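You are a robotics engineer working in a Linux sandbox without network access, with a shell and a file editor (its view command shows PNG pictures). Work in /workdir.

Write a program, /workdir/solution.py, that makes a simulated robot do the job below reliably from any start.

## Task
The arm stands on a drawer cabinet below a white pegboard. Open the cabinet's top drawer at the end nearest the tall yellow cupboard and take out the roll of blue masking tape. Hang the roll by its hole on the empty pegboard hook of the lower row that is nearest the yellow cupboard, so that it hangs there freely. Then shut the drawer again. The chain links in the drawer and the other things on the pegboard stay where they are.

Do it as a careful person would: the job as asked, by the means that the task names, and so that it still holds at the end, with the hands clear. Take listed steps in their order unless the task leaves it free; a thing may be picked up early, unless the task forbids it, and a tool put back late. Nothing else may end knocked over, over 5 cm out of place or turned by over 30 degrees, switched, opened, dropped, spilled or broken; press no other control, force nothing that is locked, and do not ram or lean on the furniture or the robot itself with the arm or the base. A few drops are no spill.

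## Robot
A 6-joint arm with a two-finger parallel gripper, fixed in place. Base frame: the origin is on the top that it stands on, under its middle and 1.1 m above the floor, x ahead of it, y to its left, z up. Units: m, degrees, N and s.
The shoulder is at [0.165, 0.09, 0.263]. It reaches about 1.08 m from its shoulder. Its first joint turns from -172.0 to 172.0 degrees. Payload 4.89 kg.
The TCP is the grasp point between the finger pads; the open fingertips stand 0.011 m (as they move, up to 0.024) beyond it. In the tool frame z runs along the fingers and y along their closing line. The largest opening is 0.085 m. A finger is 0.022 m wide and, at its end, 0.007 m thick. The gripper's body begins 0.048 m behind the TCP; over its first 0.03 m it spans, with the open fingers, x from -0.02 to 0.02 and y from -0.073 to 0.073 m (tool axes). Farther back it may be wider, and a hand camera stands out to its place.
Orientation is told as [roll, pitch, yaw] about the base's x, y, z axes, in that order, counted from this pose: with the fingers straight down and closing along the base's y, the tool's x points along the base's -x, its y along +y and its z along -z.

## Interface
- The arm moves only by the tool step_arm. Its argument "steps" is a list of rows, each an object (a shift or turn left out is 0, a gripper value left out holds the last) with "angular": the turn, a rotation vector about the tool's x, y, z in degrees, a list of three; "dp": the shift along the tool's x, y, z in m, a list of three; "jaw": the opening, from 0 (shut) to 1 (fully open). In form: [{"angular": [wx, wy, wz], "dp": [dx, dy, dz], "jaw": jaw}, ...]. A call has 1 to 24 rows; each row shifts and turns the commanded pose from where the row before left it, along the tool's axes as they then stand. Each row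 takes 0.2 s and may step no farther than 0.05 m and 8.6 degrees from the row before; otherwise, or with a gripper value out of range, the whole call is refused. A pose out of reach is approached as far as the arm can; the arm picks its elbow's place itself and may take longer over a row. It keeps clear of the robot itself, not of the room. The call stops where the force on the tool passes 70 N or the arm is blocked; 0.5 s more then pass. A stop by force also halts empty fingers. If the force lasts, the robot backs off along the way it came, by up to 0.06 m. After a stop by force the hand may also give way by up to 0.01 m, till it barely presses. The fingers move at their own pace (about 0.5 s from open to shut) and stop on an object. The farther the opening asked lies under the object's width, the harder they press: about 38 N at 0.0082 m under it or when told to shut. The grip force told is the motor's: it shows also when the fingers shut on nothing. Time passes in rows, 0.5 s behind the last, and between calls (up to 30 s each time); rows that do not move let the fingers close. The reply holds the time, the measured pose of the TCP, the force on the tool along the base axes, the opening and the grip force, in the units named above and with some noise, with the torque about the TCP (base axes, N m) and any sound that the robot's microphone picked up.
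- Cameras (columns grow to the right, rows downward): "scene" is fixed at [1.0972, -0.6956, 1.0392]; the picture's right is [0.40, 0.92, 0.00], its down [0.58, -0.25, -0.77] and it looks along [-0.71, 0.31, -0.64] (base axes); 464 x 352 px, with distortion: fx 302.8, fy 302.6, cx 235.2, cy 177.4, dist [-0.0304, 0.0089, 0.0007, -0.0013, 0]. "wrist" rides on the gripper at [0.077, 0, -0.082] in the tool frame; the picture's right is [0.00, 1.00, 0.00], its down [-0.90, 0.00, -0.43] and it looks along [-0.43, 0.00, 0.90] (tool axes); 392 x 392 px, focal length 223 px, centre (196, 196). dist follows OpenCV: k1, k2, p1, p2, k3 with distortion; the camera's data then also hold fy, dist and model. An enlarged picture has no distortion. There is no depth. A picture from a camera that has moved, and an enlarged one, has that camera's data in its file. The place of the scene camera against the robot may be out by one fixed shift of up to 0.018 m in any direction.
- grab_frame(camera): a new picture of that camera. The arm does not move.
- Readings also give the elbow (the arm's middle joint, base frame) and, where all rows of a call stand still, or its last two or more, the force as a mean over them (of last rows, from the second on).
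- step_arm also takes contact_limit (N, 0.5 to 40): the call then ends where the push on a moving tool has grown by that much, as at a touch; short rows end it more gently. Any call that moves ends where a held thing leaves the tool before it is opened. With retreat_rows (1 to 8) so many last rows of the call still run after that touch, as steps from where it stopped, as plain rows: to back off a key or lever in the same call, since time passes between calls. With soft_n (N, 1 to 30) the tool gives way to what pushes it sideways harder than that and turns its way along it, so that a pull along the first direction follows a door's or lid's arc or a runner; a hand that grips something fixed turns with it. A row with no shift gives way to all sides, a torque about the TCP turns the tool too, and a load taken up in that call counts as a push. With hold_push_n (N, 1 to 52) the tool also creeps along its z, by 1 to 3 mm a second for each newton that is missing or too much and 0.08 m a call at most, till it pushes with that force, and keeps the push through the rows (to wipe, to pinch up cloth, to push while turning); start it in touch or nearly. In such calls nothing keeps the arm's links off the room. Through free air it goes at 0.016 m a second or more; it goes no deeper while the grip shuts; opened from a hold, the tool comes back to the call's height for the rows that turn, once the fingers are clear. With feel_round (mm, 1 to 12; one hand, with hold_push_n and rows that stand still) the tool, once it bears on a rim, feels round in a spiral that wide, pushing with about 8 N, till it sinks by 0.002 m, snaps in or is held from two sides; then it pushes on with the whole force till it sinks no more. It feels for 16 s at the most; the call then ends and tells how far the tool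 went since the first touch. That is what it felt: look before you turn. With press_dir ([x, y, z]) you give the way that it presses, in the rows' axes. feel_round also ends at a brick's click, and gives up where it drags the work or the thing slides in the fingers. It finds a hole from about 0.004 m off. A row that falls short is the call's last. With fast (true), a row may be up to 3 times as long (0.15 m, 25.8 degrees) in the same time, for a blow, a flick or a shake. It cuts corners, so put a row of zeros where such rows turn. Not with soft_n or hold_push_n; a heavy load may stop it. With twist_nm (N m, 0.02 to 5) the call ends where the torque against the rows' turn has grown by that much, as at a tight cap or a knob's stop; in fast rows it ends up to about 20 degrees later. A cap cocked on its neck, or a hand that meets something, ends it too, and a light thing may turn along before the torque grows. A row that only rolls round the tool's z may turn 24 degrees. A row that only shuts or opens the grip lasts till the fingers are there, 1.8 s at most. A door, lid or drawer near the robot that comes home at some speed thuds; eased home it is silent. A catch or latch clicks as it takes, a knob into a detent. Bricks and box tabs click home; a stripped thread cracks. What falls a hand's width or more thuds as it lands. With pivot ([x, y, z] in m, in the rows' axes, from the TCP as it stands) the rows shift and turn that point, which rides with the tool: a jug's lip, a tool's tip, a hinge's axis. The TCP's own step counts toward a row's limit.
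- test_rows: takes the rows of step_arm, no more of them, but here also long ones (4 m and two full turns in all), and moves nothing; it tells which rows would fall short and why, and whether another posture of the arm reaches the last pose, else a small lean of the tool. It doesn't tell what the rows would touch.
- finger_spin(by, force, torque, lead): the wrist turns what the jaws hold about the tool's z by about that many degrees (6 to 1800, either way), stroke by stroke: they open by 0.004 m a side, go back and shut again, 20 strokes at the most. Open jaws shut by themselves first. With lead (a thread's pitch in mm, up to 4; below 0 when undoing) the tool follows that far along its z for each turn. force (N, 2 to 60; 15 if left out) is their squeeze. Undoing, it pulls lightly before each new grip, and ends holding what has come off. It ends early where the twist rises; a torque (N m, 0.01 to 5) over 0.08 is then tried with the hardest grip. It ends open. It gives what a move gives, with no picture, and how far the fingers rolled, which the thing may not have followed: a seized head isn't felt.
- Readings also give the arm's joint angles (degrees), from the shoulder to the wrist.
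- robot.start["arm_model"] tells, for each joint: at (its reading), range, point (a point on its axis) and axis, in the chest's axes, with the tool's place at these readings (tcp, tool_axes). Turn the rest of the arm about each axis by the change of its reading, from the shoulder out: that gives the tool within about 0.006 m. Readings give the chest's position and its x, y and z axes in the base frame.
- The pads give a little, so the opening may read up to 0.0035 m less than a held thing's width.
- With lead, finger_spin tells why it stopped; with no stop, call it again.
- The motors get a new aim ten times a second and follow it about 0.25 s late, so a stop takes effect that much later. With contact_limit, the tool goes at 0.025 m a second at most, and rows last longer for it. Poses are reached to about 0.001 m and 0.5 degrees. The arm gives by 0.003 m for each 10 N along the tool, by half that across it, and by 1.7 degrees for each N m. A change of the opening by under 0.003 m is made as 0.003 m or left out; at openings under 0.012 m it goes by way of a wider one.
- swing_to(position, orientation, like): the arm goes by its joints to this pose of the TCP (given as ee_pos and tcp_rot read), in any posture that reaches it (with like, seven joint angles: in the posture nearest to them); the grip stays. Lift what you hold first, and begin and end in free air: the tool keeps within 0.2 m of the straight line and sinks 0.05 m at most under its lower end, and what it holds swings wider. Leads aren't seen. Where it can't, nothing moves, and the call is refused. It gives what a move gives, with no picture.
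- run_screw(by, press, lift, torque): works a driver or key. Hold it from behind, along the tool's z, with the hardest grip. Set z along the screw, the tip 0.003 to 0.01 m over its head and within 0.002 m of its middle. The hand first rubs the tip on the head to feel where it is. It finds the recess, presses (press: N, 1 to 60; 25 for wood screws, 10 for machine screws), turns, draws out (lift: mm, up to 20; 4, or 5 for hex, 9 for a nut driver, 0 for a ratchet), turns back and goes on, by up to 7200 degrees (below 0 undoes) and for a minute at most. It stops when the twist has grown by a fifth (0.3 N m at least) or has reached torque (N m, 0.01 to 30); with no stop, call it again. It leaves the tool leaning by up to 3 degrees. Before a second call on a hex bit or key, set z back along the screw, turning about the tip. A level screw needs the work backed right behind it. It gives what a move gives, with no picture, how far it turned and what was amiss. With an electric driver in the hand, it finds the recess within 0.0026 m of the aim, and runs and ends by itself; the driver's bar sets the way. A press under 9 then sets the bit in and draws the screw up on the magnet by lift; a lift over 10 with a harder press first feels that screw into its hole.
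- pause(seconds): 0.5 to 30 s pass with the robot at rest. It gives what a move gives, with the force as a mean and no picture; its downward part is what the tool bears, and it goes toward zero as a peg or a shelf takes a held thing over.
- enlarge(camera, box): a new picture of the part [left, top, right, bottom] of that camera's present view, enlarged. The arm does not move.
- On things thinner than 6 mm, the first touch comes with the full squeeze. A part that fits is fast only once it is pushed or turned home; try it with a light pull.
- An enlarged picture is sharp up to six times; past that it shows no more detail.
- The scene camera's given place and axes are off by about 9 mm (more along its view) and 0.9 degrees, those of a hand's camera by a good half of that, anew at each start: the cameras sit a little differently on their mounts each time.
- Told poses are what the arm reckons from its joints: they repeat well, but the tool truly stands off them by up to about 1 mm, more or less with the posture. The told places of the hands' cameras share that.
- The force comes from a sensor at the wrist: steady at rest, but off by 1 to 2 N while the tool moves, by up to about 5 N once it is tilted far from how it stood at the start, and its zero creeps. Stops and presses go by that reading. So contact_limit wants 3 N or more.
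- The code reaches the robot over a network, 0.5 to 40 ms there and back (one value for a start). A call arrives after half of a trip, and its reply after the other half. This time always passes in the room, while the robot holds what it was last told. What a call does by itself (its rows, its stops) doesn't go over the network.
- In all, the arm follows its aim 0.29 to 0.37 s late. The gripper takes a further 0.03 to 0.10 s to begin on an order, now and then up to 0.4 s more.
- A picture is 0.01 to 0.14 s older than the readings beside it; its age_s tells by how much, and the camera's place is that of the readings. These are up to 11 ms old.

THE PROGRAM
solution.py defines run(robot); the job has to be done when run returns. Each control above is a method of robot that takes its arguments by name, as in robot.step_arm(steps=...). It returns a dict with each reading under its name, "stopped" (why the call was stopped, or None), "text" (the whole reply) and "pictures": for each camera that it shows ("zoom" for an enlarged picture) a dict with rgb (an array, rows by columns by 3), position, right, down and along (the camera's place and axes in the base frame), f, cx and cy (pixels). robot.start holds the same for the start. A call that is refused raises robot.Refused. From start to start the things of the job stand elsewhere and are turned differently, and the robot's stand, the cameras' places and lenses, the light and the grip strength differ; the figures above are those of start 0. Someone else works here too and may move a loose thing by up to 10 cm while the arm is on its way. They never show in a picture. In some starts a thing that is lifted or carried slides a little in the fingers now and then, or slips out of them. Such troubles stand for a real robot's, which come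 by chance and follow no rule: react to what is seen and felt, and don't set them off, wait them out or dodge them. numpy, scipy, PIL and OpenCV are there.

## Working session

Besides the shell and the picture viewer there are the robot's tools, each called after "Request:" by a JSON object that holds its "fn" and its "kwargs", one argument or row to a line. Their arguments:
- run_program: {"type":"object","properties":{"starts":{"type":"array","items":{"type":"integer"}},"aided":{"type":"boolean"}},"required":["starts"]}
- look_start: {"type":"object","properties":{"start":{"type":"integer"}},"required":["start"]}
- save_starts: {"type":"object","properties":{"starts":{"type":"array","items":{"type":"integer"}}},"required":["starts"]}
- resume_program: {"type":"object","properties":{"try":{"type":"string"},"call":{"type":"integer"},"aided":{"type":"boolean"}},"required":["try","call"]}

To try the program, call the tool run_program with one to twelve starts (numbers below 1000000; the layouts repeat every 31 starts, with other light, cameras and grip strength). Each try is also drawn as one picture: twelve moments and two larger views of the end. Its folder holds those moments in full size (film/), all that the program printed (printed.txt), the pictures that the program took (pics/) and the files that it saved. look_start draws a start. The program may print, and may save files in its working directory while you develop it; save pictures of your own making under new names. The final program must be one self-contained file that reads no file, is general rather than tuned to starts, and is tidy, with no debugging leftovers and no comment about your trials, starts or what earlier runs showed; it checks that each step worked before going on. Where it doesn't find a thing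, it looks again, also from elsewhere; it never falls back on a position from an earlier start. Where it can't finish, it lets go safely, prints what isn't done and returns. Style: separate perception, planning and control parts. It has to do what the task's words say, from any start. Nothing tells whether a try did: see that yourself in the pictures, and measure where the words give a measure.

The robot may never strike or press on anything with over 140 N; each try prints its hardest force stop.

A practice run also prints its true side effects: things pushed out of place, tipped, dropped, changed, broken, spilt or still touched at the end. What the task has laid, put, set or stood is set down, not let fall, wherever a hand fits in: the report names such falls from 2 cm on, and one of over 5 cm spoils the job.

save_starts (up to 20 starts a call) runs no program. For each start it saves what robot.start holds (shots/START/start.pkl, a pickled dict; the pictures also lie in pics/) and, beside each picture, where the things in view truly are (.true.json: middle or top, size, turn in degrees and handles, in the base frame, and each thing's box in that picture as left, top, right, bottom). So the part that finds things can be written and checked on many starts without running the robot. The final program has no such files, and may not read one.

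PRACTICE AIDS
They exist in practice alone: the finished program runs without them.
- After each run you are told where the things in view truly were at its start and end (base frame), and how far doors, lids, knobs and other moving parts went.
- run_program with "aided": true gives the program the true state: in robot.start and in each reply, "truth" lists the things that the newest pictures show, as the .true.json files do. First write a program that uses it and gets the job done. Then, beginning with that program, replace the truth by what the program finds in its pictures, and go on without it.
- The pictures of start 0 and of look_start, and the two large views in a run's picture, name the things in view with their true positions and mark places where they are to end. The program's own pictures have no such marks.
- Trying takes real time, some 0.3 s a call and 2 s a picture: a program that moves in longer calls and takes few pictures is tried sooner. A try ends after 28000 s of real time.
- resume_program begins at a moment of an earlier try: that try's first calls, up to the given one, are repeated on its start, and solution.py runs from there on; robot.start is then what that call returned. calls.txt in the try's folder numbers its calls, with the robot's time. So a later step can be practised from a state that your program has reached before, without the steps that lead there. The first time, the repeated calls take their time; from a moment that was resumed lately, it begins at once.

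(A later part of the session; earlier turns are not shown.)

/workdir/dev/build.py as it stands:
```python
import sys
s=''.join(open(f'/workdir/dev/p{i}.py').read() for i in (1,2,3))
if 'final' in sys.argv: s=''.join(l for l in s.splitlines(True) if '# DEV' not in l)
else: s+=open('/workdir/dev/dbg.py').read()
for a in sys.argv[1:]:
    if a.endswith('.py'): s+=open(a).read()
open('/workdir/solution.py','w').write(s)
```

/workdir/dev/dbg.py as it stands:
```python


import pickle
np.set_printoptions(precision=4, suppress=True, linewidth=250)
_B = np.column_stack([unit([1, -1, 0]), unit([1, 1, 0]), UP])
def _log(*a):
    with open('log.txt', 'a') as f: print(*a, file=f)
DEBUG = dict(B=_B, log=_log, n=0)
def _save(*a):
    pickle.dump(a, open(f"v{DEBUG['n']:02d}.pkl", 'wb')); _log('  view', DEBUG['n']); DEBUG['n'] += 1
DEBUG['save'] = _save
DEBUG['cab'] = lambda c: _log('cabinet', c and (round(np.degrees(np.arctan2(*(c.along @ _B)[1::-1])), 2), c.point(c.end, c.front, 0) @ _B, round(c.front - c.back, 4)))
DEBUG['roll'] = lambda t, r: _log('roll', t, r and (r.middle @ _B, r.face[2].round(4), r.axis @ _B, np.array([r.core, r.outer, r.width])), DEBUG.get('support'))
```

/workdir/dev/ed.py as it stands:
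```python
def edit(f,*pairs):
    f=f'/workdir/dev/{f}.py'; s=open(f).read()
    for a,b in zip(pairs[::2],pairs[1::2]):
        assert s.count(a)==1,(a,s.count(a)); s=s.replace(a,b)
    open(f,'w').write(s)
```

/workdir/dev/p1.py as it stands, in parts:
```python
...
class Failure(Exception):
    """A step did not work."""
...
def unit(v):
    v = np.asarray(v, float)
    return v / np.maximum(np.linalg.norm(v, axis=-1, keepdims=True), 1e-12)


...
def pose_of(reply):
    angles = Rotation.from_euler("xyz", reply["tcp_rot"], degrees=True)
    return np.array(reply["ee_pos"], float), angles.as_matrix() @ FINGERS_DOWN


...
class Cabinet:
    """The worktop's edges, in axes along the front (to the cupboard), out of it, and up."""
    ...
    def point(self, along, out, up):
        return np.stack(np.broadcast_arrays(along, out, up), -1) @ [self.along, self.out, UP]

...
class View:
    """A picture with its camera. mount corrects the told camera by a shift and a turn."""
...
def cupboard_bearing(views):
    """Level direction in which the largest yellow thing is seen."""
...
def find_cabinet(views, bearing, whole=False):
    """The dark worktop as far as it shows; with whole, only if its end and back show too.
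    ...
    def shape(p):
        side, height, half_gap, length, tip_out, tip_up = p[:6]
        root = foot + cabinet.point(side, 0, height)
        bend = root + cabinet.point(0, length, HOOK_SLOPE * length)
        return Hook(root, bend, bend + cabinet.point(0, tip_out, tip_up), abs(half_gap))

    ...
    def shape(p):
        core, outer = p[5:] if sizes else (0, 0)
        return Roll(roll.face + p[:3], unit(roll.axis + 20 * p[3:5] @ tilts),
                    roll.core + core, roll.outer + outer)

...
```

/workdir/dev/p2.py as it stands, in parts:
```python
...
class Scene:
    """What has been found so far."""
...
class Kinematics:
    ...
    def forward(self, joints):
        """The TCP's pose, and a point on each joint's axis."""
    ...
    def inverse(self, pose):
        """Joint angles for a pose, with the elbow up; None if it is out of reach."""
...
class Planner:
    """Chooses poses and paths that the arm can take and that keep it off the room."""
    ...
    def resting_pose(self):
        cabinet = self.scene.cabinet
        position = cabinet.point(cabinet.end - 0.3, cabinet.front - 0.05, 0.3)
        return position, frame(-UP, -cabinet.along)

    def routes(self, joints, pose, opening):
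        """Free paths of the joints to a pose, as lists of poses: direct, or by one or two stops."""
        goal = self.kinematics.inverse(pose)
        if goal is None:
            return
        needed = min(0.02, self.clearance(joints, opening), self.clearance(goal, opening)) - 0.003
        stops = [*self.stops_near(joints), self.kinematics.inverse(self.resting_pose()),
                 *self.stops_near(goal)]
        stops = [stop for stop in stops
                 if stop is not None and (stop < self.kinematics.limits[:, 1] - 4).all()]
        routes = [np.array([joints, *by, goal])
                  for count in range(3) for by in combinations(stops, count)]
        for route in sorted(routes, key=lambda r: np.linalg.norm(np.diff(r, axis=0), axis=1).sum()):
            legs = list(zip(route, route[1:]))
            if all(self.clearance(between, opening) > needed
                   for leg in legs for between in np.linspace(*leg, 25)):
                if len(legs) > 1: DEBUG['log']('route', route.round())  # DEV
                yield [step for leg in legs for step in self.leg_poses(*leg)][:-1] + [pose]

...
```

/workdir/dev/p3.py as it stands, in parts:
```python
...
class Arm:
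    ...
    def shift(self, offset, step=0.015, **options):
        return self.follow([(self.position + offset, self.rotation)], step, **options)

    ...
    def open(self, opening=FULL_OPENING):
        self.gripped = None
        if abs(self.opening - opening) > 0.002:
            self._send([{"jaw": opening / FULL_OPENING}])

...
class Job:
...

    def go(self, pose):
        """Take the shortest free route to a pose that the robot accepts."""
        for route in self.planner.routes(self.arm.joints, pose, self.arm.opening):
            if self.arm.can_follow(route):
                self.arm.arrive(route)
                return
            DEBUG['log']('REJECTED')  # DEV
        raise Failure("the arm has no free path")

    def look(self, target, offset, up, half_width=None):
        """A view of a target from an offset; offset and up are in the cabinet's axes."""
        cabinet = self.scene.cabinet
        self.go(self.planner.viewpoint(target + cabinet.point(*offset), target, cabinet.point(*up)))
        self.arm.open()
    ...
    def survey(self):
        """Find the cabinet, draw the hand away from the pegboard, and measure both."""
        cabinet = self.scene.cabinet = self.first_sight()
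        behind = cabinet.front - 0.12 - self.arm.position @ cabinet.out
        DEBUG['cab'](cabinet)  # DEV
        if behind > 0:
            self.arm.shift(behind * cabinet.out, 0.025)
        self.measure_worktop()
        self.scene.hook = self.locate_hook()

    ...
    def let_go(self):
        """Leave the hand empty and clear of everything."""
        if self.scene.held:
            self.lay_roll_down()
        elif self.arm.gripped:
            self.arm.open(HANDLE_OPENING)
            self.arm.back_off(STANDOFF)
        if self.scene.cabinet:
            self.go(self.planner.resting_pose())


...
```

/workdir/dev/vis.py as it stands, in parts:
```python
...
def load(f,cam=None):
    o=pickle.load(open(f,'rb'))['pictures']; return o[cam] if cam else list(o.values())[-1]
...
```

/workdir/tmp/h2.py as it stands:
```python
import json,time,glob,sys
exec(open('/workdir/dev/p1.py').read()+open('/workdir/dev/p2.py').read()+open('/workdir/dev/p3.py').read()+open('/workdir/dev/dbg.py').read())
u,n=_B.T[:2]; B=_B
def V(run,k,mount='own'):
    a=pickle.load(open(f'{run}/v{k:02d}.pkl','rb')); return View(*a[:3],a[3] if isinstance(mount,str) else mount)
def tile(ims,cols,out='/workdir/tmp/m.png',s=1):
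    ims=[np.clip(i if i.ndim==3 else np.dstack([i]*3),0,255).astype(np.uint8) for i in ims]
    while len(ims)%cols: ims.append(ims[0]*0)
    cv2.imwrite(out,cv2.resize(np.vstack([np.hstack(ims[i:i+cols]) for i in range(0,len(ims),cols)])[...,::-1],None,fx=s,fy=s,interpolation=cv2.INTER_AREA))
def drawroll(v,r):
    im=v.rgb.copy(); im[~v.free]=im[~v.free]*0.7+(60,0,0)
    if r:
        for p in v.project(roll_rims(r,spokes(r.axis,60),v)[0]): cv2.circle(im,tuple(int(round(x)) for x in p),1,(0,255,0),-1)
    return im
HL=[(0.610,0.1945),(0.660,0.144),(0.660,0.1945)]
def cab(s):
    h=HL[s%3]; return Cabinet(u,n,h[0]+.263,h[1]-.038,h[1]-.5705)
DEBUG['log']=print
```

View /workdir/tmp/m.png

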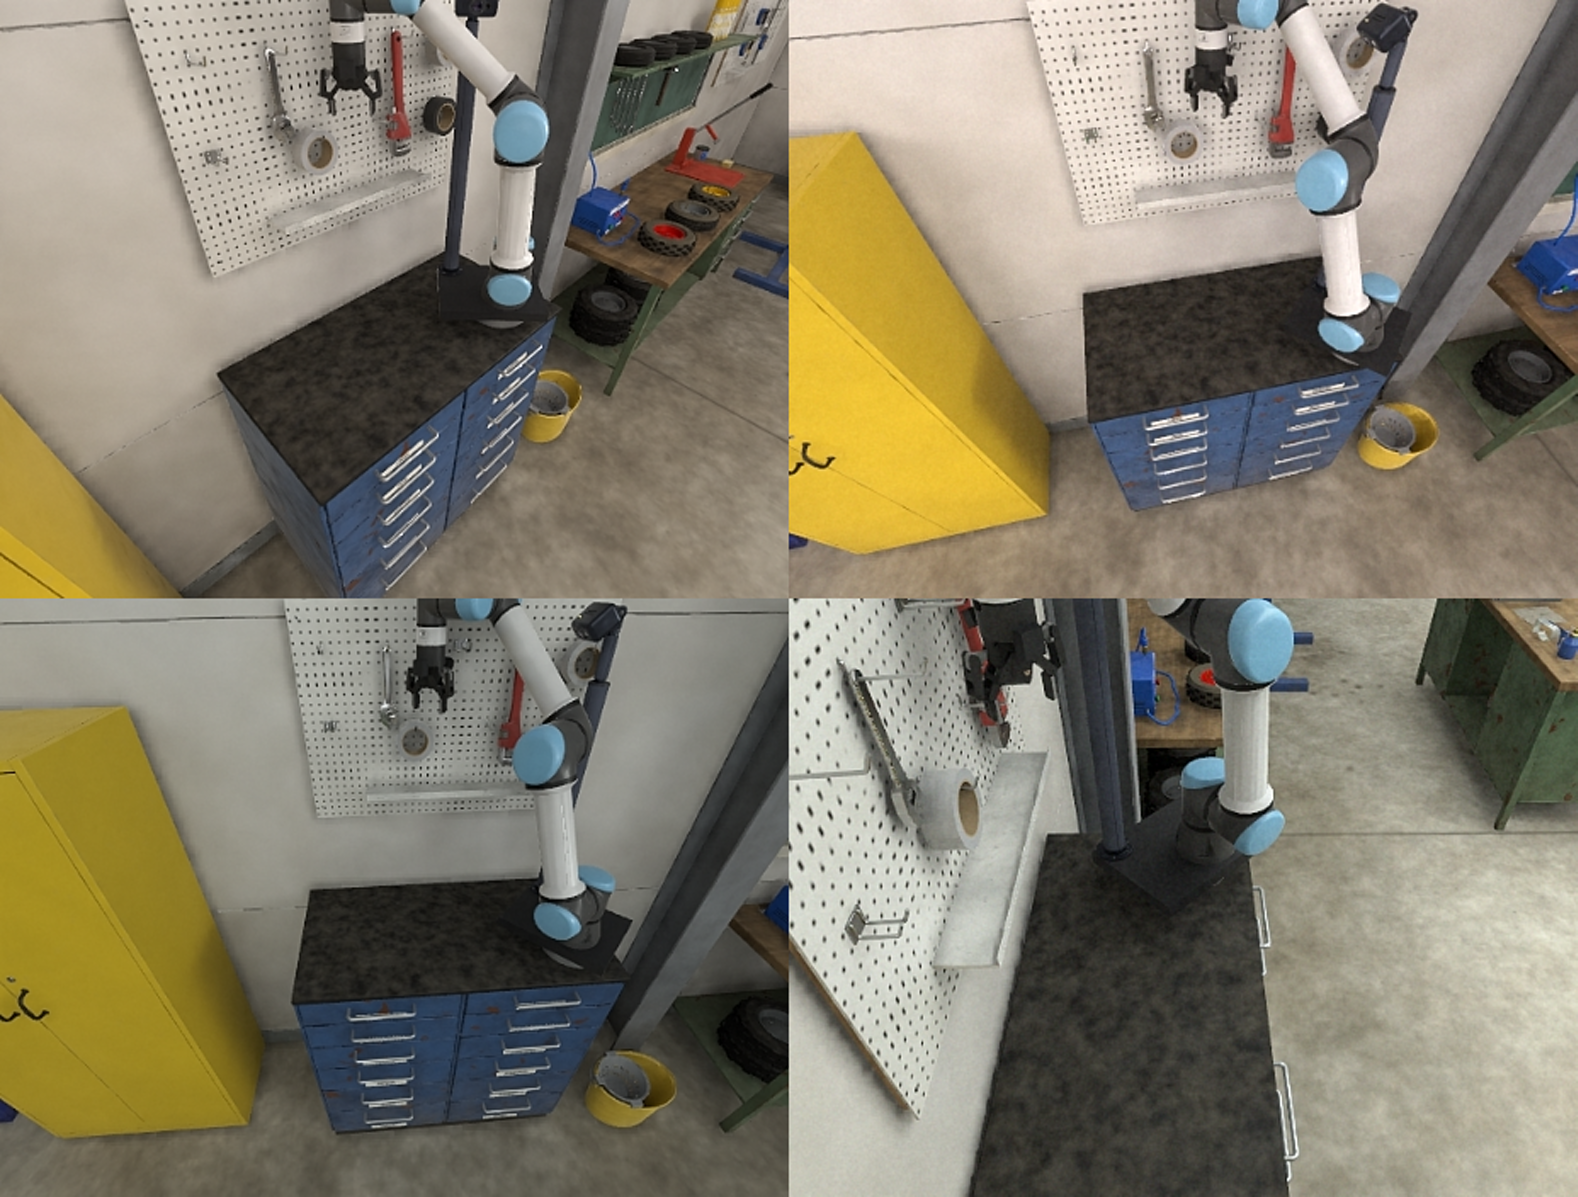

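```bash
cd /workdir && cat > tmp/t8.py <<'E'
exec(open('tmp/h2.py').read())
def ray(s,cam,px):
    p=pickle.load(open(f'shots/{s}/start.pkl','rb'))['pictures'][cam]
    K=np.array([[p['f'],0,p['cx']],[0,p.get('fy',p['f']),p['cy']],[0,0,1]])
    x,y=cv2.undistortPoints(np.array([[px]],float),K,np.array(p.get('dist',[0]*5),float))[0,0]
    return np.array(p['position']),unit(np.array(p['right'])*x+np.array(p['down'])*y+np.array(p['along']))
def tri(rs):
    A=sum(np.eye(3)-np.outer(d,d) for o,d in rs); b=sum((np.eye(3)-np.outer(d,d))@o for o,d in rs); x=np.linalg.solve(A,b)
    return x,[round(np.linalg.norm(np.cross(x-o,d)),3) for o,d in rs]
k=1.7
print('foot',tri([ray(1013,'wrist',(308,40)),ray(1013,'scene',(450/k,271/k)),ray(26,'scene',(1112/k-464,854/k-352))]))
print('head',tri([ray(19,'scene',(1385/k-464,27/k)),ray(1031,'scene',(598/k,620/k-352)),ray(1013,'scene',(478/k,-5/k))]))
for s in (1013,19,1031,26): print(s,ray(s,'scene',(0,0))[0])
o=pickle.load(open(f'shots/1013/start.pkl','rb'))
sc=Scene(); sc.cabinet=Cabinet(u,n,.865,.156,-.23); P=Planner(o,sc); K=P.kinematics
j=K.inverse((B@np.array([.4,-.2426,.6925]),pose_of(o)[1]))
for p in [K.forward(j)[0]]+next(P.routes(j,P.resting_pose(),.085))[:6]:
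    q=K.inverse(p); pts=K.forward(q)[1]; print(p[0]@B,q.round(),pts[2],pts[3],pts[3]@B)
E
python3 tmp/t8.py; python3 -c "
import cv2,numpy as np,os
S=sorted(int(x) for x in os.listdir('shots'))[:30]
a=[cv2.resize(cv2.imread(f'shots/{s}/pics/000_scene.png'),(320,243),interpolation=cv2.INTER_AREA) for s in S]
cv2.imwrite('tmp/m.png',np.vstack([np.hstack(a[i:i+6]) for i in range(0,30,6)]))"
```

```text
foot (array([-0.0937, -0.1764,  0.0756]), [np.float64(0.003), np.float64(0.004), np.float64(0.004)])
head (array([ 0.0207, -0.1824,  0.9249]), [np.float64(0.021), np.float64(0.018), np.float64(0.004)])
1013 [ 1.2266 -0.2995  0.9997]
19 [ 1.002  -0.0164  1.1226]
1031 [1.0681 0.1896 0.9712]
26 [ 0.846  -0.8841  1.1488]
[ 0.4    -0.2426  0.6925] [-101.    4.   46.   51.   90. -101.] [ 0.0609 -0.0336  0.6868] [ 0.0052 -0.3324  0.9343] [ 0.2387 -0.2314  0.9343]
[ 0.4243 -0.2366  0.6718] [-98.   5.  50.  55.  90. -95.] [ 0.0625 -0.0342  0.6867] [ 0.0204 -0.3511  0.9136] [ 0.2627 -0.2338  0.9136]
[ 0.4481 -0.2278  0.6501] [-95.   5.  54.  59.  90. -89.] [ 0.0642 -0.0347  0.6866] [ 0.0375 -0.3676  0.892 ] [ 0.2865 -0.2334  0.892 ]
[ 0.4709 -0.2161  0.6275] [-92.   5.  57.  62.  90. -83.] [ 0.066  -0.0352  0.6866] [ 0.0563 -0.3819  0.8694] [ 0.3098 -0.2302  0.8694]
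[ 0.4925 -0.2017  0.6041] [-89.   5.  61.  66.  90. -77.] [ 0.0679 -0.0355  0.6865] [ 0.0765 -0.3936  0.846 ] [ 0.3324 -0.2242  0.846 ]
[ 0.5125 -0.1847  0.5799] [-86.   5.  65.  70.  90. -72.] [ 0.0698 -0.0358  0.6865] [ 0.0977 -0.4026  0.8219] [ 0.3538 -0.2156  0.8219]
[ 0.5307 -0.1653  0.5553] [-83.   5.  69.  74.  90. -66.] [ 0.0717 -0.0359  0.6864] [ 0.1198 -0.4089  0.7972] [ 0.3738 -0.2044  0.7972]
```

View /workdir/tmp/m.png

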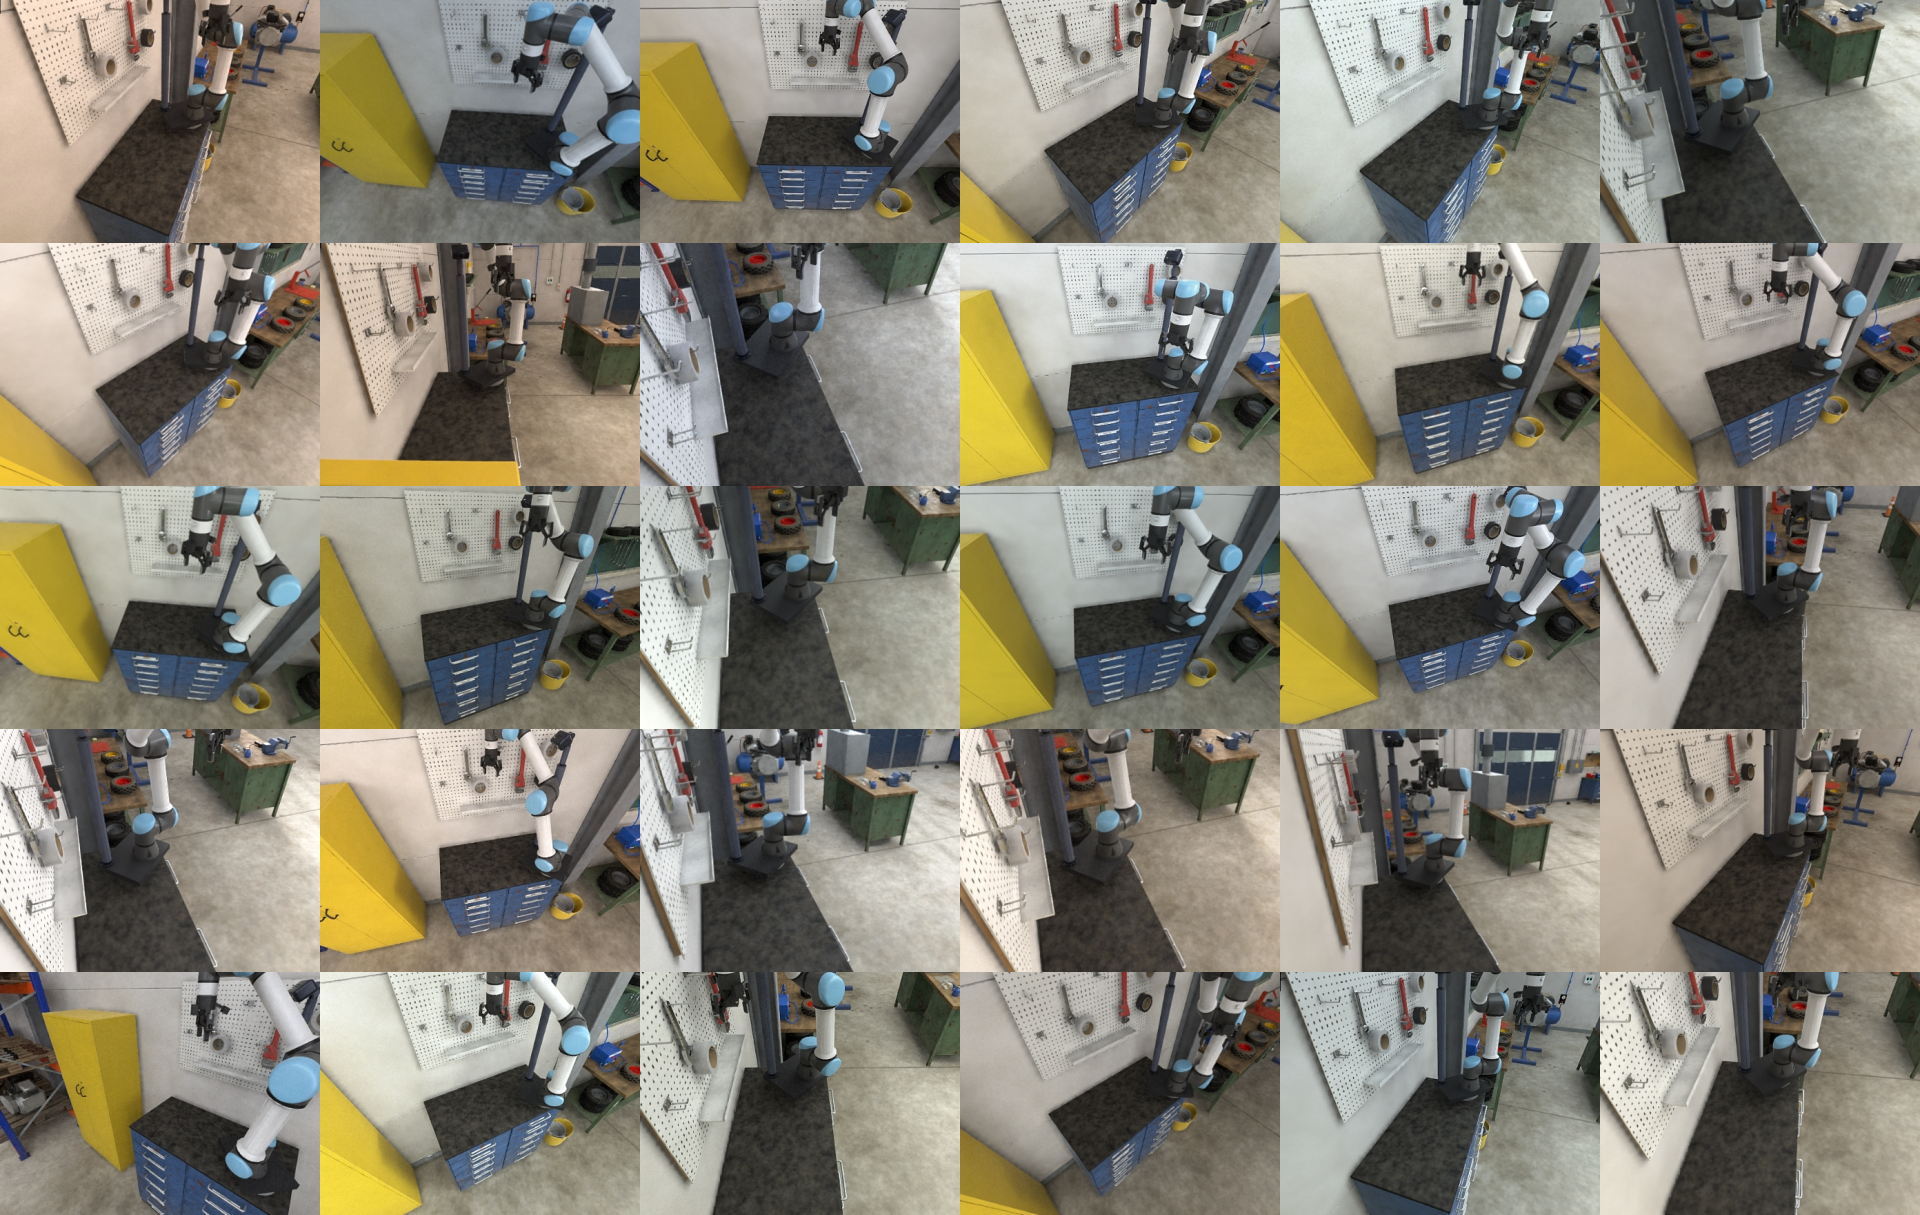

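```bash
cd /workdir && cat dev/ed.py && python3 - <<'E'
exec(open('dev/ed.py').read())
edit('p2','''    def routes(self, joints, pose, opening):
''','''    def routes_from_board(self, pose, distance):
        """Level paths out from the pegboard: straight, or aslant to keep off the robot's mast."""
        position, rotation = pose
        for aside in (0, 0.25, 0.5, 1):
            way = self.scene.cabinet.point(aside, 1, 0)
            yield [(position + way * part, rotation) for part in np.linspace(0, distance, 16)[1:]]

    def routes(self, joints, pose, opening):
''')
edit('p3','''    def go(self, pose):
        """Take the shortest free route to a pose that the robot accepts."""
        for route in self.planner.routes(self.arm.joints, pose, self.arm.opening):
''','''    def take_route(self, routes):
        """Go along the first of the routes that the robot accepts."""
        for route in routes:
''','''        raise Failure("the arm has no free path")

''','''        raise Failure("the arm has no free path")

    def go(self, pose):
        self.take_route(self.planner.routes(self.arm.joints, pose, self.arm.opening))

''','''            self.arm.shift(behind * cabinet.out, 0.025)
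''','''            self.take_route(self.planner.routes_from_board(self.arm.pose, behind))
''','''        if self.scene.cabinet:
            self.go(self.planner.resting_pose())
''','''        if self.scene.handle is not None:
            self.go(self.planner.resting_pose())
''')
E
python3 dev/build.py; df -h /workdir | tail -1
```

```text
def edit(f,*pairs):
    f=f'/workdir/dev/{f}.py'; s=open(f).read()
    for a,b in zip(pairs[::2],pairs[1::2]):
        assert s.count(a)==1,(a,s.count(a)); s=s.replace(a,b)
    open(f,'w').write(s)
/dev/vda        252G  3.3G   78G   4% /
```

Request:
{"fn": "save_starts", "kwargs": {
  "starts": [2000,2001,2002,2003,2004,2005,2006,2007,2008,2009,2010,2011,2012,2013,2014,2015,2016,2017,2018,2019]
}}

```text
shots/2000: start.pkl, pics/000_scene.true.json, pics/000_wrist.true.json
shots/2001: start.pkl, pics/000_scene.true.json, pics/000_wrist.true.json
shots/2002: start.pkl, pics/000_scene.true.json, pics/000_wrist.true.json
shots/2003: start.pkl, pics/000_scene.true.json, pics/000_wrist.true.json
shots/2004: start.pkl, pics/000_scene.true.json, pics/000_wrist.true.json
shots/2005: start.pkl, pics/000_scene.true.json, pics/000_wrist.true.json
shots/2006: start.pkl, pics/000_scene.true.json, pics/000_wrist.true.json
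shots/2007: start.pkl, pics/000_scene.true.json, pics/000_wrist.true.json
shots/2008: start.pkl, pics/000_scene.true.json, pics/000_wrist.true.json
shots/2009: start.pkl, pics/000_scene.true.json, pics/000_wrist.true.json
shots/2010: start.pkl, pics/000_scene.true.json, pics/000_wrist.true.json
shots/2011: start.pkl, pics/000_scene.true.json, pics/000_wrist.true.json
shots/2012: start.pkl, pics/000_scene.true.json, pics/000_wrist.true.json
shots/2013: start.pkl, pics/000_scene.true.json, pics/000_wrist.true.json
shots/2014: start.pkl, pics/000_scene.true.json, pics/000_wrist.true.json
shots/2015: start.pkl, pics/000_scene.true.json, pics/000_wrist.true.json
shots/2016: start.pkl, pics/000_scene.true.json, pics/000_wrist.true.json
shots/2017: start.pkl, pics/000_scene.true.json, pics/000_wrist.true.json
shots/2018: start.pkl, pics/000_scene.true.json, pics/000_wrist.true.json
shots/2019: start.pkl, pics/000_scene.true.json, pics/000_wrist.true.json
```

Request:
{"fn": "save_starts", "kwargs": {
  "starts": [2020,2021,2022,2023,2024,2025,2026,2027,2028,2029,2030,2031,2032,2033,2034,2035,2036,2037,2038,2039]
}}

```text
shots/2020: start.pkl, pics/000_scene.true.json, pics/000_wrist.true.json
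shots/2021: start.pkl, pics/000_scene.true.json, pics/000_wrist.true.json
shots/2022: start.pkl, pics/000_scene.true.json, pics/000_wrist.true.json
shots/2023: start.pkl, pics/000_scene.true.json, pics/000_wrist.true.json
shots/2024: start.pkl, pics/000_scene.true.json, pics/000_wrist.true.json
shots/2025: start.pkl, pics/000_scene.true.json, pics/000_wrist.true.json
shots/2026: start.pkl, pics/000_scene.true.json, pics/000_wrist.true.json
shots/2027: start.pkl, pics/000_scene.true.json, pics/000_wrist.true.json
shots/2028: start.pkl, pics/000_scene.true.json, pics/000_wrist.true.json
shots/2029: start.pkl, pics/000_scene.true.json, pics/000_wrist.true.json
shots/2030: start.pkl, pics/000_scene.true.json, pics/000_wrist.true.json
shots/2031: start.pkl, pics/000_scene.true.json, pics/000_wrist.true.json
shots/2032: start.pkl, pics/000_scene.true.json, pics/000_wrist.true.json
shots/2033: start.pkl, pics/000_scene.true.json, pics/000_wrist.true.json
shots/2034: start.pkl, pics/000_scene.true.json, pics/000_wrist.true.json
shots/2035: start.pkl, pics/000_scene.true.json, pics/000_wrist.true.json
shots/2036: start.pkl, pics/000_scene.true.json, pics/000_wrist.true.json
shots/2037: start.pkl, pics/000_scene.true.json, pics/000_wrist.true.json
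shots/2038: start.pkl, pics/000_scene.true.json, pics/000_wrist.true.json
shots/2039: start.pkl, pics/000_scene.true.json, pics/000_wrist.true.json
```

Request:
{"fn": "save_starts", "kwargs": {
  "starts": [2040,2041,2042,2043,2044,2045,2046,2047,2048,2049,2050,2051,2052,2053,2054,2055,2056,2057,2058,2059]
}}

```text
shots/2040: start.pkl, pics/000_scene.true.json, pics/000_wrist.true.json
shots/2041: start.pkl, pics/000_scene.true.json, pics/000_wrist.true.json
shots/2042: start.pkl, pics/000_scene.true.json, pics/000_wrist.true.json
shots/2043: start.pkl, pics/000_scene.true.json, pics/000_wrist.true.json
shots/2044: start.pkl, pics/000_scene.true.json, pics/000_wrist.true.json
shots/2045: start.pkl, pics/000_scene.true.json, pics/000_wrist.true.json
shots/2046: start.pkl, pics/000_scene.true.json, pics/000_wrist.true.json
shots/2047: start.pkl, pics/000_scene.true.json, pics/000_wrist.true.json
shots/2048: start.pkl, pics/000_scene.true.json, pics/000_wrist.true.json
shots/2049: start.pkl, pics/000_scene.true.json, pics/000_wrist.true.json
shots/2050: start.pkl, pics/000_scene.true.json, pics/000_wrist.true.json
shots/2051: start.pkl, pics/000_scene.true.json, pics/000_wrist.true.json
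shots/2052: start.pkl, pics/000_scene.true.json, pics/000_wrist.true.json
shots/2053: start.pkl, pics/000_scene.true.json, pics/000_wrist.true.json
shots/2054: start.pkl, pics/000_scene.true.json, pics/000_wrist.true.json
shots/2055: start.pkl, pics/000_scene.true.json, pics/000_wrist.true.json
shots/2056: start.pkl, pics/000_scene.true.json, pics/000_wrist.true.json
shots/2057: start.pkl, pics/000_scene.true.json, pics/000_wrist.true.json
shots/2058: start.pkl, pics/000_scene.true.json, pics/000_wrist.true.json
shots/2059: start.pkl, pics/000_scene.true.json, pics/000_wrist.true.json
```

Request:
{"fn": "save_starts", "kwargs": {
  "starts": [2060,2061,2062,2063,2064,2065,2066,2067,2068,2069,2070,2071,2072,2073,2074,2075,2076,2077,2078,2079]
}}

```text
shots/2060: start.pkl, pics/000_scene.true.json, pics/000_wrist.true.json
shots/2061: start.pkl, pics/000_scene.true.json, pics/000_wrist.true.json
shots/2062: start.pkl, pics/000_scene.true.json, pics/000_wrist.true.json
shots/2063: start.pkl, pics/000_scene.true.json, pics/000_wrist.true.json
shots/2064: start.pkl, pics/000_scene.true.json, pics/000_wrist.true.json
shots/2065: start.pkl, pics/000_scene.true.json, pics/000_wrist.true.json
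shots/2066: start.pkl, pics/000_scene.true.json, pics/000_wrist.true.json
shots/2067: start.pkl, pics/000_scene.true.json, pics/000_wrist.true.json
shots/2068: start.pkl, pics/000_scene.true.json, pics/000_wrist.true.json
shots/2069: start.pkl, pics/000_scene.true.json, pics/000_wrist.true.json
shots/2070: start.pkl, pics/000_scene.true.json, pics/000_wrist.true.json
shots/2071: start.pkl, pics/000_scene.true.json, pics/000_wrist.true.json
shots/2072: start.pkl, pics/000_scene.true.json, pics/000_wrist.true.json
shots/2073: start.pkl, pics/000_scene.true.json, pics/000_wrist.true.json
shots/2074: start.pkl, pics/000_scene.true.json, pics/000_wrist.true.json
shots/2075: start.pkl, pics/000_scene.true.json, pics/000_wrist.true.json
shots/2076: start.pkl, pics/000_scene.true.json, pics/000_wrist.true.json
shots/2077: start.pkl, pics/000_scene.true.json, pics/000_wrist.true.json
shots/2078: start.pkl, pics/000_scene.true.json, pics/000_wrist.true.json
shots/2079: start.pkl, pics/000_scene.true.json, pics/000_wrist.true.json
```

Request:
{"fn": "save_starts", "kwargs": {
  "starts": [2080,2081,2082,2083,2084,2085,2086,2087,2088,2089,2090,2091,2092,2093,2094,2095,2096,2097,2098,2099]
}}

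```text
shots/2080: start.pkl, pics/000_scene.true.json, pics/000_wrist.true.json
shots/2081: start.pkl, pics/000_scene.true.json, pics/000_wrist.true.json
shots/2082: start.pkl, pics/000_scene.true.json, pics/000_wrist.true.json
shots/2083: start.pkl, pics/000_scene.true.json, pics/000_wrist.true.json
shots/2084: start.pkl, pics/000_scene.true.json, pics/000_wrist.true.json
shots/2085: start.pkl, pics/000_scene.true.json, pics/000_wrist.true.json
shots/2086: start.pkl, pics/000_scene.true.json, pics/000_wrist.true.json
shots/2087: start.pkl, pics/000_scene.true.json, pics/000_wrist.true.json
shots/2088: start.pkl, pics/000_scene.true.json, pics/000_wrist.true.json
shots/2089: start.pkl, pics/000_scene.true.json, pics/000_wrist.true.json
shots/2090: start.pkl, pics/000_scene.true.json, pics/000_wrist.true.json
shots/2091: start.pkl, pics/000_scene.true.json, pics/000_wrist.true.json
shots/2092: start.pkl, pics/000_scene.true.json, pics/000_wrist.true.json
shots/2093: start.pkl, pics/000_scene.true.json, pics/000_wrist.true.json
shots/2094: start.pkl, pics/000_scene.true.json, pics/000_wrist.true.json
shots/2095: start.pkl, pics/000_scene.true.json, pics/000_wrist.true.json
shots/2096: start.pkl, pics/000_scene.true.json, pics/000_wrist.true.json
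shots/2097: start.pkl, pics/000_scene.true.json, pics/000_wrist.true.json
shots/2098: start.pkl, pics/000_scene.true.json, pics/000_wrist.true.json
shots/2099: start.pkl, pics/000_scene.true.json, pics/000_wrist.true.json
```

Request:
{"fn": "save_starts", "kwargs": {
  "starts": [2100,2101,2102,2103,2104,2105,2106,2107,2108,2109,2110,2111,2112,2113,2114,2115,2116,2117,2118,2119]
}}

```text
shots/2100: start.pkl, pics/000_scene.true.json, pics/000_wrist.true.json
shots/2101: start.pkl, pics/000_scene.true.json, pics/000_wrist.true.json
shots/2102: start.pkl, pics/000_scene.true.json, pics/000_wrist.true.json
shots/2103: start.pkl, pics/000_scene.true.json, pics/000_wrist.true.json
shots/2104: start.pkl, pics/000_scene.true.json, pics/000_wrist.true.json
shots/2105: start.pkl, pics/000_scene.true.json, pics/000_wrist.true.json
shots/2106: start.pkl, pics/000_scene.true.json, pics/000_wrist.true.json
shots/2107: start.pkl, pics/000_scene.true.json, pics/000_wrist.true.json
shots/2108: start.pkl, pics/000_scene.true.json, pics/000_wrist.true.json
shots/2109: start.pkl, pics/000_scene.true.json, pics/000_wrist.true.json
shots/2110: start.pkl, pics/000_scene.true.json, pics/000_wrist.true.json
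shots/2111: start.pkl, pics/000_scene.true.json, pics/000_wrist.true.json
shots/2112: start.pkl, pics/000_scene.true.json, pics/000_wrist.true.json
shots/2113: start.pkl, pics/000_scene.true.json, pics/000_wrist.true.json
shots/2114: start.pkl, pics/000_scene.true.json, pics/000_wrist.true.json
shots/2115: start.pkl, pics/000_scene.true.json, pics/000_wrist.true.json
shots/2116: start.pkl, pics/000_scene.true.json, pics/000_wrist.true.json
shots/2117: start.pkl, pics/000_scene.true.json, pics/000_wrist.true.json
shots/2118: start.pkl, pics/000_scene.true.json, pics/000_wrist.true.json
shots/2119: start.pkl, pics/000_scene.true.json, pics/000_wrist.true.json
```

Request:
{"fn": "save_starts", "kwargs": {
  "starts": [2120,2121,2122,2123,2124,2125,2126,2127,2128,2129,2130,2131,2132,2133,2134,2135,2136,2137,2138,2139]
}}

```text
shots/2120: start.pkl, pics/000_scene.true.json, pics/000_wrist.true.json
shots/2121: start.pkl, pics/000_scene.true.json, pics/000_wrist.true.json
shots/2122: start.pkl, pics/000_scene.true.json, pics/000_wrist.true.json
shots/2123: start.pkl, pics/000_scene.true.json, pics/000_wrist.true.json
shots/2124: start.pkl, pics/000_scene.true.json, pics/000_wrist.true.json
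shots/2125: start.pkl, pics/000_scene.true.json, pics/000_wrist.true.json
shots/2126: start.pkl, pics/000_scene.true.json, pics/000_wrist.true.json
shots/2127: start.pkl, pics/000_scene.true.json, pics/000_wrist.true.json
shots/2128: start.pkl, pics/000_scene.true.json, pics/000_wrist.true.json
shots/2129: start.pkl, pics/000_scene.true.json, pics/000_wrist.true.json
shots/2130: start.pkl, pics/000_scene.true.json, pics/000_wrist.true.json
shots/2131: start.pkl, pics/000_scene.true.json, pics/000_wrist.true.json
shots/2132: start.pkl, pics/000_scene.true.json, pics/000_wrist.true.json
shots/2133: start.pkl, pics/000_scene.true.json, pics/000_wrist.true.json
shots/2134: start.pkl, pics/000_scene.true.json, pics/000_wrist.true.json
shots/2135: start.pkl, pics/000_scene.true.json, pics/000_wrist.true.json
shots/2136: start.pkl, pics/000_scene.true.json, pics/000_wrist.true.json
shots/2137: start.pkl, pics/000_scene.true.json, pics/000_wrist.true.json
shots/2138: start.pkl, pics/000_scene.true.json, pics/000_wrist.true.json
shots/2139: start.pkl, pics/000_scene.true.json, pics/000_wrist.true.json
```

```bash
cd /workdir && cat > tmp/t7.py <<'E'
exec(open('tmp/h2.py').read())
import os
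rows=[]
for s in sorted(int(x) for x in os.listdir('shots')):
    o=pickle.load(open(f'shots/{s}/start.pkl','rb'))
    v=View(o['pictures']['wrist'],pose_of(o),o['grip_width']); b=cupboard_bearing([v]); c=None if b is None else find_cabinet([v],b)
    p=pose_of(o)[0]@B; rgb=o['pictures']['wrist']['rgb']
    e=None if c is None else np.array([np.degrees(np.arctan2(c.along@n,c.along@u)),c.out@n,c.end,c.front,c.back]).round(3)
    rows.append([s,*p,*o['joint angles'][:2],rgb.mean(),*(rgb.mean((0,1))/rgb.mean()),o['pictures']['wrist']['f']])
    odd=e is None or abs(e[0])>1.5 or e[1]<.99 or not .74<e[2]<.95 or not .09<e[3]<.18 or not -.46<e[4]<-.195
    if odd or p[1]<-.2 or p[1]>.4 or p[0]>.5 or p[0]<.2 or p[2]>.76 or (p[2]<.68 and p[1]<.3) or abs(o['tcp_rot'][2])>1: print(s,p.round(3),o['joint angles'][:2],e,'ODD'*bool(odd))
rows=np.array(rows)
for k in range(1,rows.shape[1]):
    i=rows[:,k].argsort(); print(k,[(int(rows[j,0]),float(rows[j,k].round(2))) for j in list(i[:3])+list(i[-3:])])
E
python3 tmp/t7.py
```

```text
2 [ 0.419 -0.223  0.691] [-97.1, 4.9] [ 0.306  1.     0.925  0.16  -0.282] 
19 [ 0.447 -0.337  0.692] [-102.1, 22.5] [ 0.036  1.     0.926  0.106 -0.24 ] 
26 [ 0.41  -0.237  0.692] [-99.1, 5.2] [-0.174  1.     0.909  0.157 -0.254] 
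33 [ 0.412 -0.235  0.691] [-98.7, 5.2] [ 0.444  1.     0.937  0.167 -0.26 ] 
1013 [ 0.4   -0.255  0.692] [-101.5, 5.6] [-0.247  1.     0.865  0.156 -0.23 ] 
1020 [ 0.43  -0.21   0.691] [-94.9, 5.2] [ 0.062  1.     0.93   0.156 -0.284] 
1031 [ 0.48  -0.289  0.692] [-96.3, 20.9] [-1.06   1.     0.923  0.159 -0.191] ODD
2005 [ 0.404 -0.248  0.692] [-100.5, 5.4] [-0.117  1.     0.878  0.16  -0.23 ] 
2016 [ 0.443 -0.344  0.692] [-102.9, 22.7] [-0.365  1.     0.919  0.105 -0.23 ] 
2017 [ 0.426 -0.209  0.692] [-95.3, 4.6] [-0.069  1.     0.922  0.167 -0.285] 
2021 [ 0.422 -0.215  0.692] [-96.0, 4.7] [ 0.29   1.     0.869  0.155 -0.287] 
2027 [ 0.405 -0.246  0.692] [-100.3, 5.4] [-0.013  1.     0.874  0.169 -0.229] 
2028 [ 0.405 -0.247  0.692] [-100.5, 5.4] [ 0.259  1.     0.93   0.102 -0.363] 
2045 [ 0.428 -0.204  0.692] [-94.7, 4.4] [-0.298  1.     0.927  0.151 -0.305] 
2058 [ 0.426 -0.208  0.729] [-95.2, 10.0] [-0.264  1.     0.878  0.157 -0.291] 
2061 [ 0.426 -0.207  0.692] [-95.1, 4.6] [-0.625  1.     0.86   0.156 -0.292] 
2068 [ 0.409 -0.24   0.692] [-99.4, 5.3] [ 0.042  1.     0.922  0.102 -0.373] 
2084 [ 0.406 -0.244  0.692] [-100.0, 5.4] [-0.517  1.     0.92   0.11  -0.355] 
2102 [ 0.414 -0.231  0.692] [-98.2, 5.1] [-0.136  1.     0.92   0.11  -0.366] 
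2108 [ 0.422 -0.217  0.692] [-96.3, 4.8] [ 0.2    1.     0.867  0.154 -0.297] 
2109 [ 0.417 -0.226  0.692] [-97.5, 4.9] [ 0.097  1.     0.924  0.11  -0.398] 
2112 [ 0.415 -0.229  0.726] [-97.9, 9.9] [-0.461  1.     0.925  0.098 -0.387] 
2115 [ 0.427 -0.207  0.692] [-95.0, 4.6] [-0.292  1.     0.92   0.115 -0.396] 
2137 [ 0.415 -0.229  0.692] [-98.0, 5.0] [ 0.461  1.     0.922  0.136 -0.287] 
1 [(1021, 0.23), (2055, 0.24), (30, 0.24), (2042, 0.47), (2079, 0.47), (1031, 0.48)]
2 [(2016, -0.34), (19, -0.34), (1031, -0.29), (2091, 0.38), (2136, 0.38), (9, 0.39)]
3 [(1024, 0.53), (2087, 0.53), (2136, 0.53), (10, 0.75), (2077, 0.75), (2081, 0.75)]
4 [(2016, -102.9), (19, -102.1), (1013, -101.5), (2091, -9.5), (2136, -9.5), (9, -8.9)]
5 [(1029, -13.3), (2059, -13.3), (2072, -13.3), (1031, 20.9), (19, 22.5), (2016, 22.7)]
6 [(2111, 80.83), (2077, 81.13), (2068, 83.08), (1029, 139.72), (2136, 140.98), (2096, 148.42)]
7 [(2008, 0.95), (2129, 0.98), (2136, 0.99), (1023, 1.18), (2100, 1.2), (2012, 1.22)]
8 [(2137, 1.0), (2121, 1.01), (18, 1.01), (7, 1.05), (2081, 1.05), (2097, 1.06)]
9 [(2012, 0.78), (2100, 0.78), (2052, 0.8), (2129, 0.97), (2136, 0.98), (2008, 1.0)]
10 [(0, 222.9), (1, 222.9), (2, 222.9), (2137, 222.9), (2138, 222.9), (2139, 222.9)]
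```

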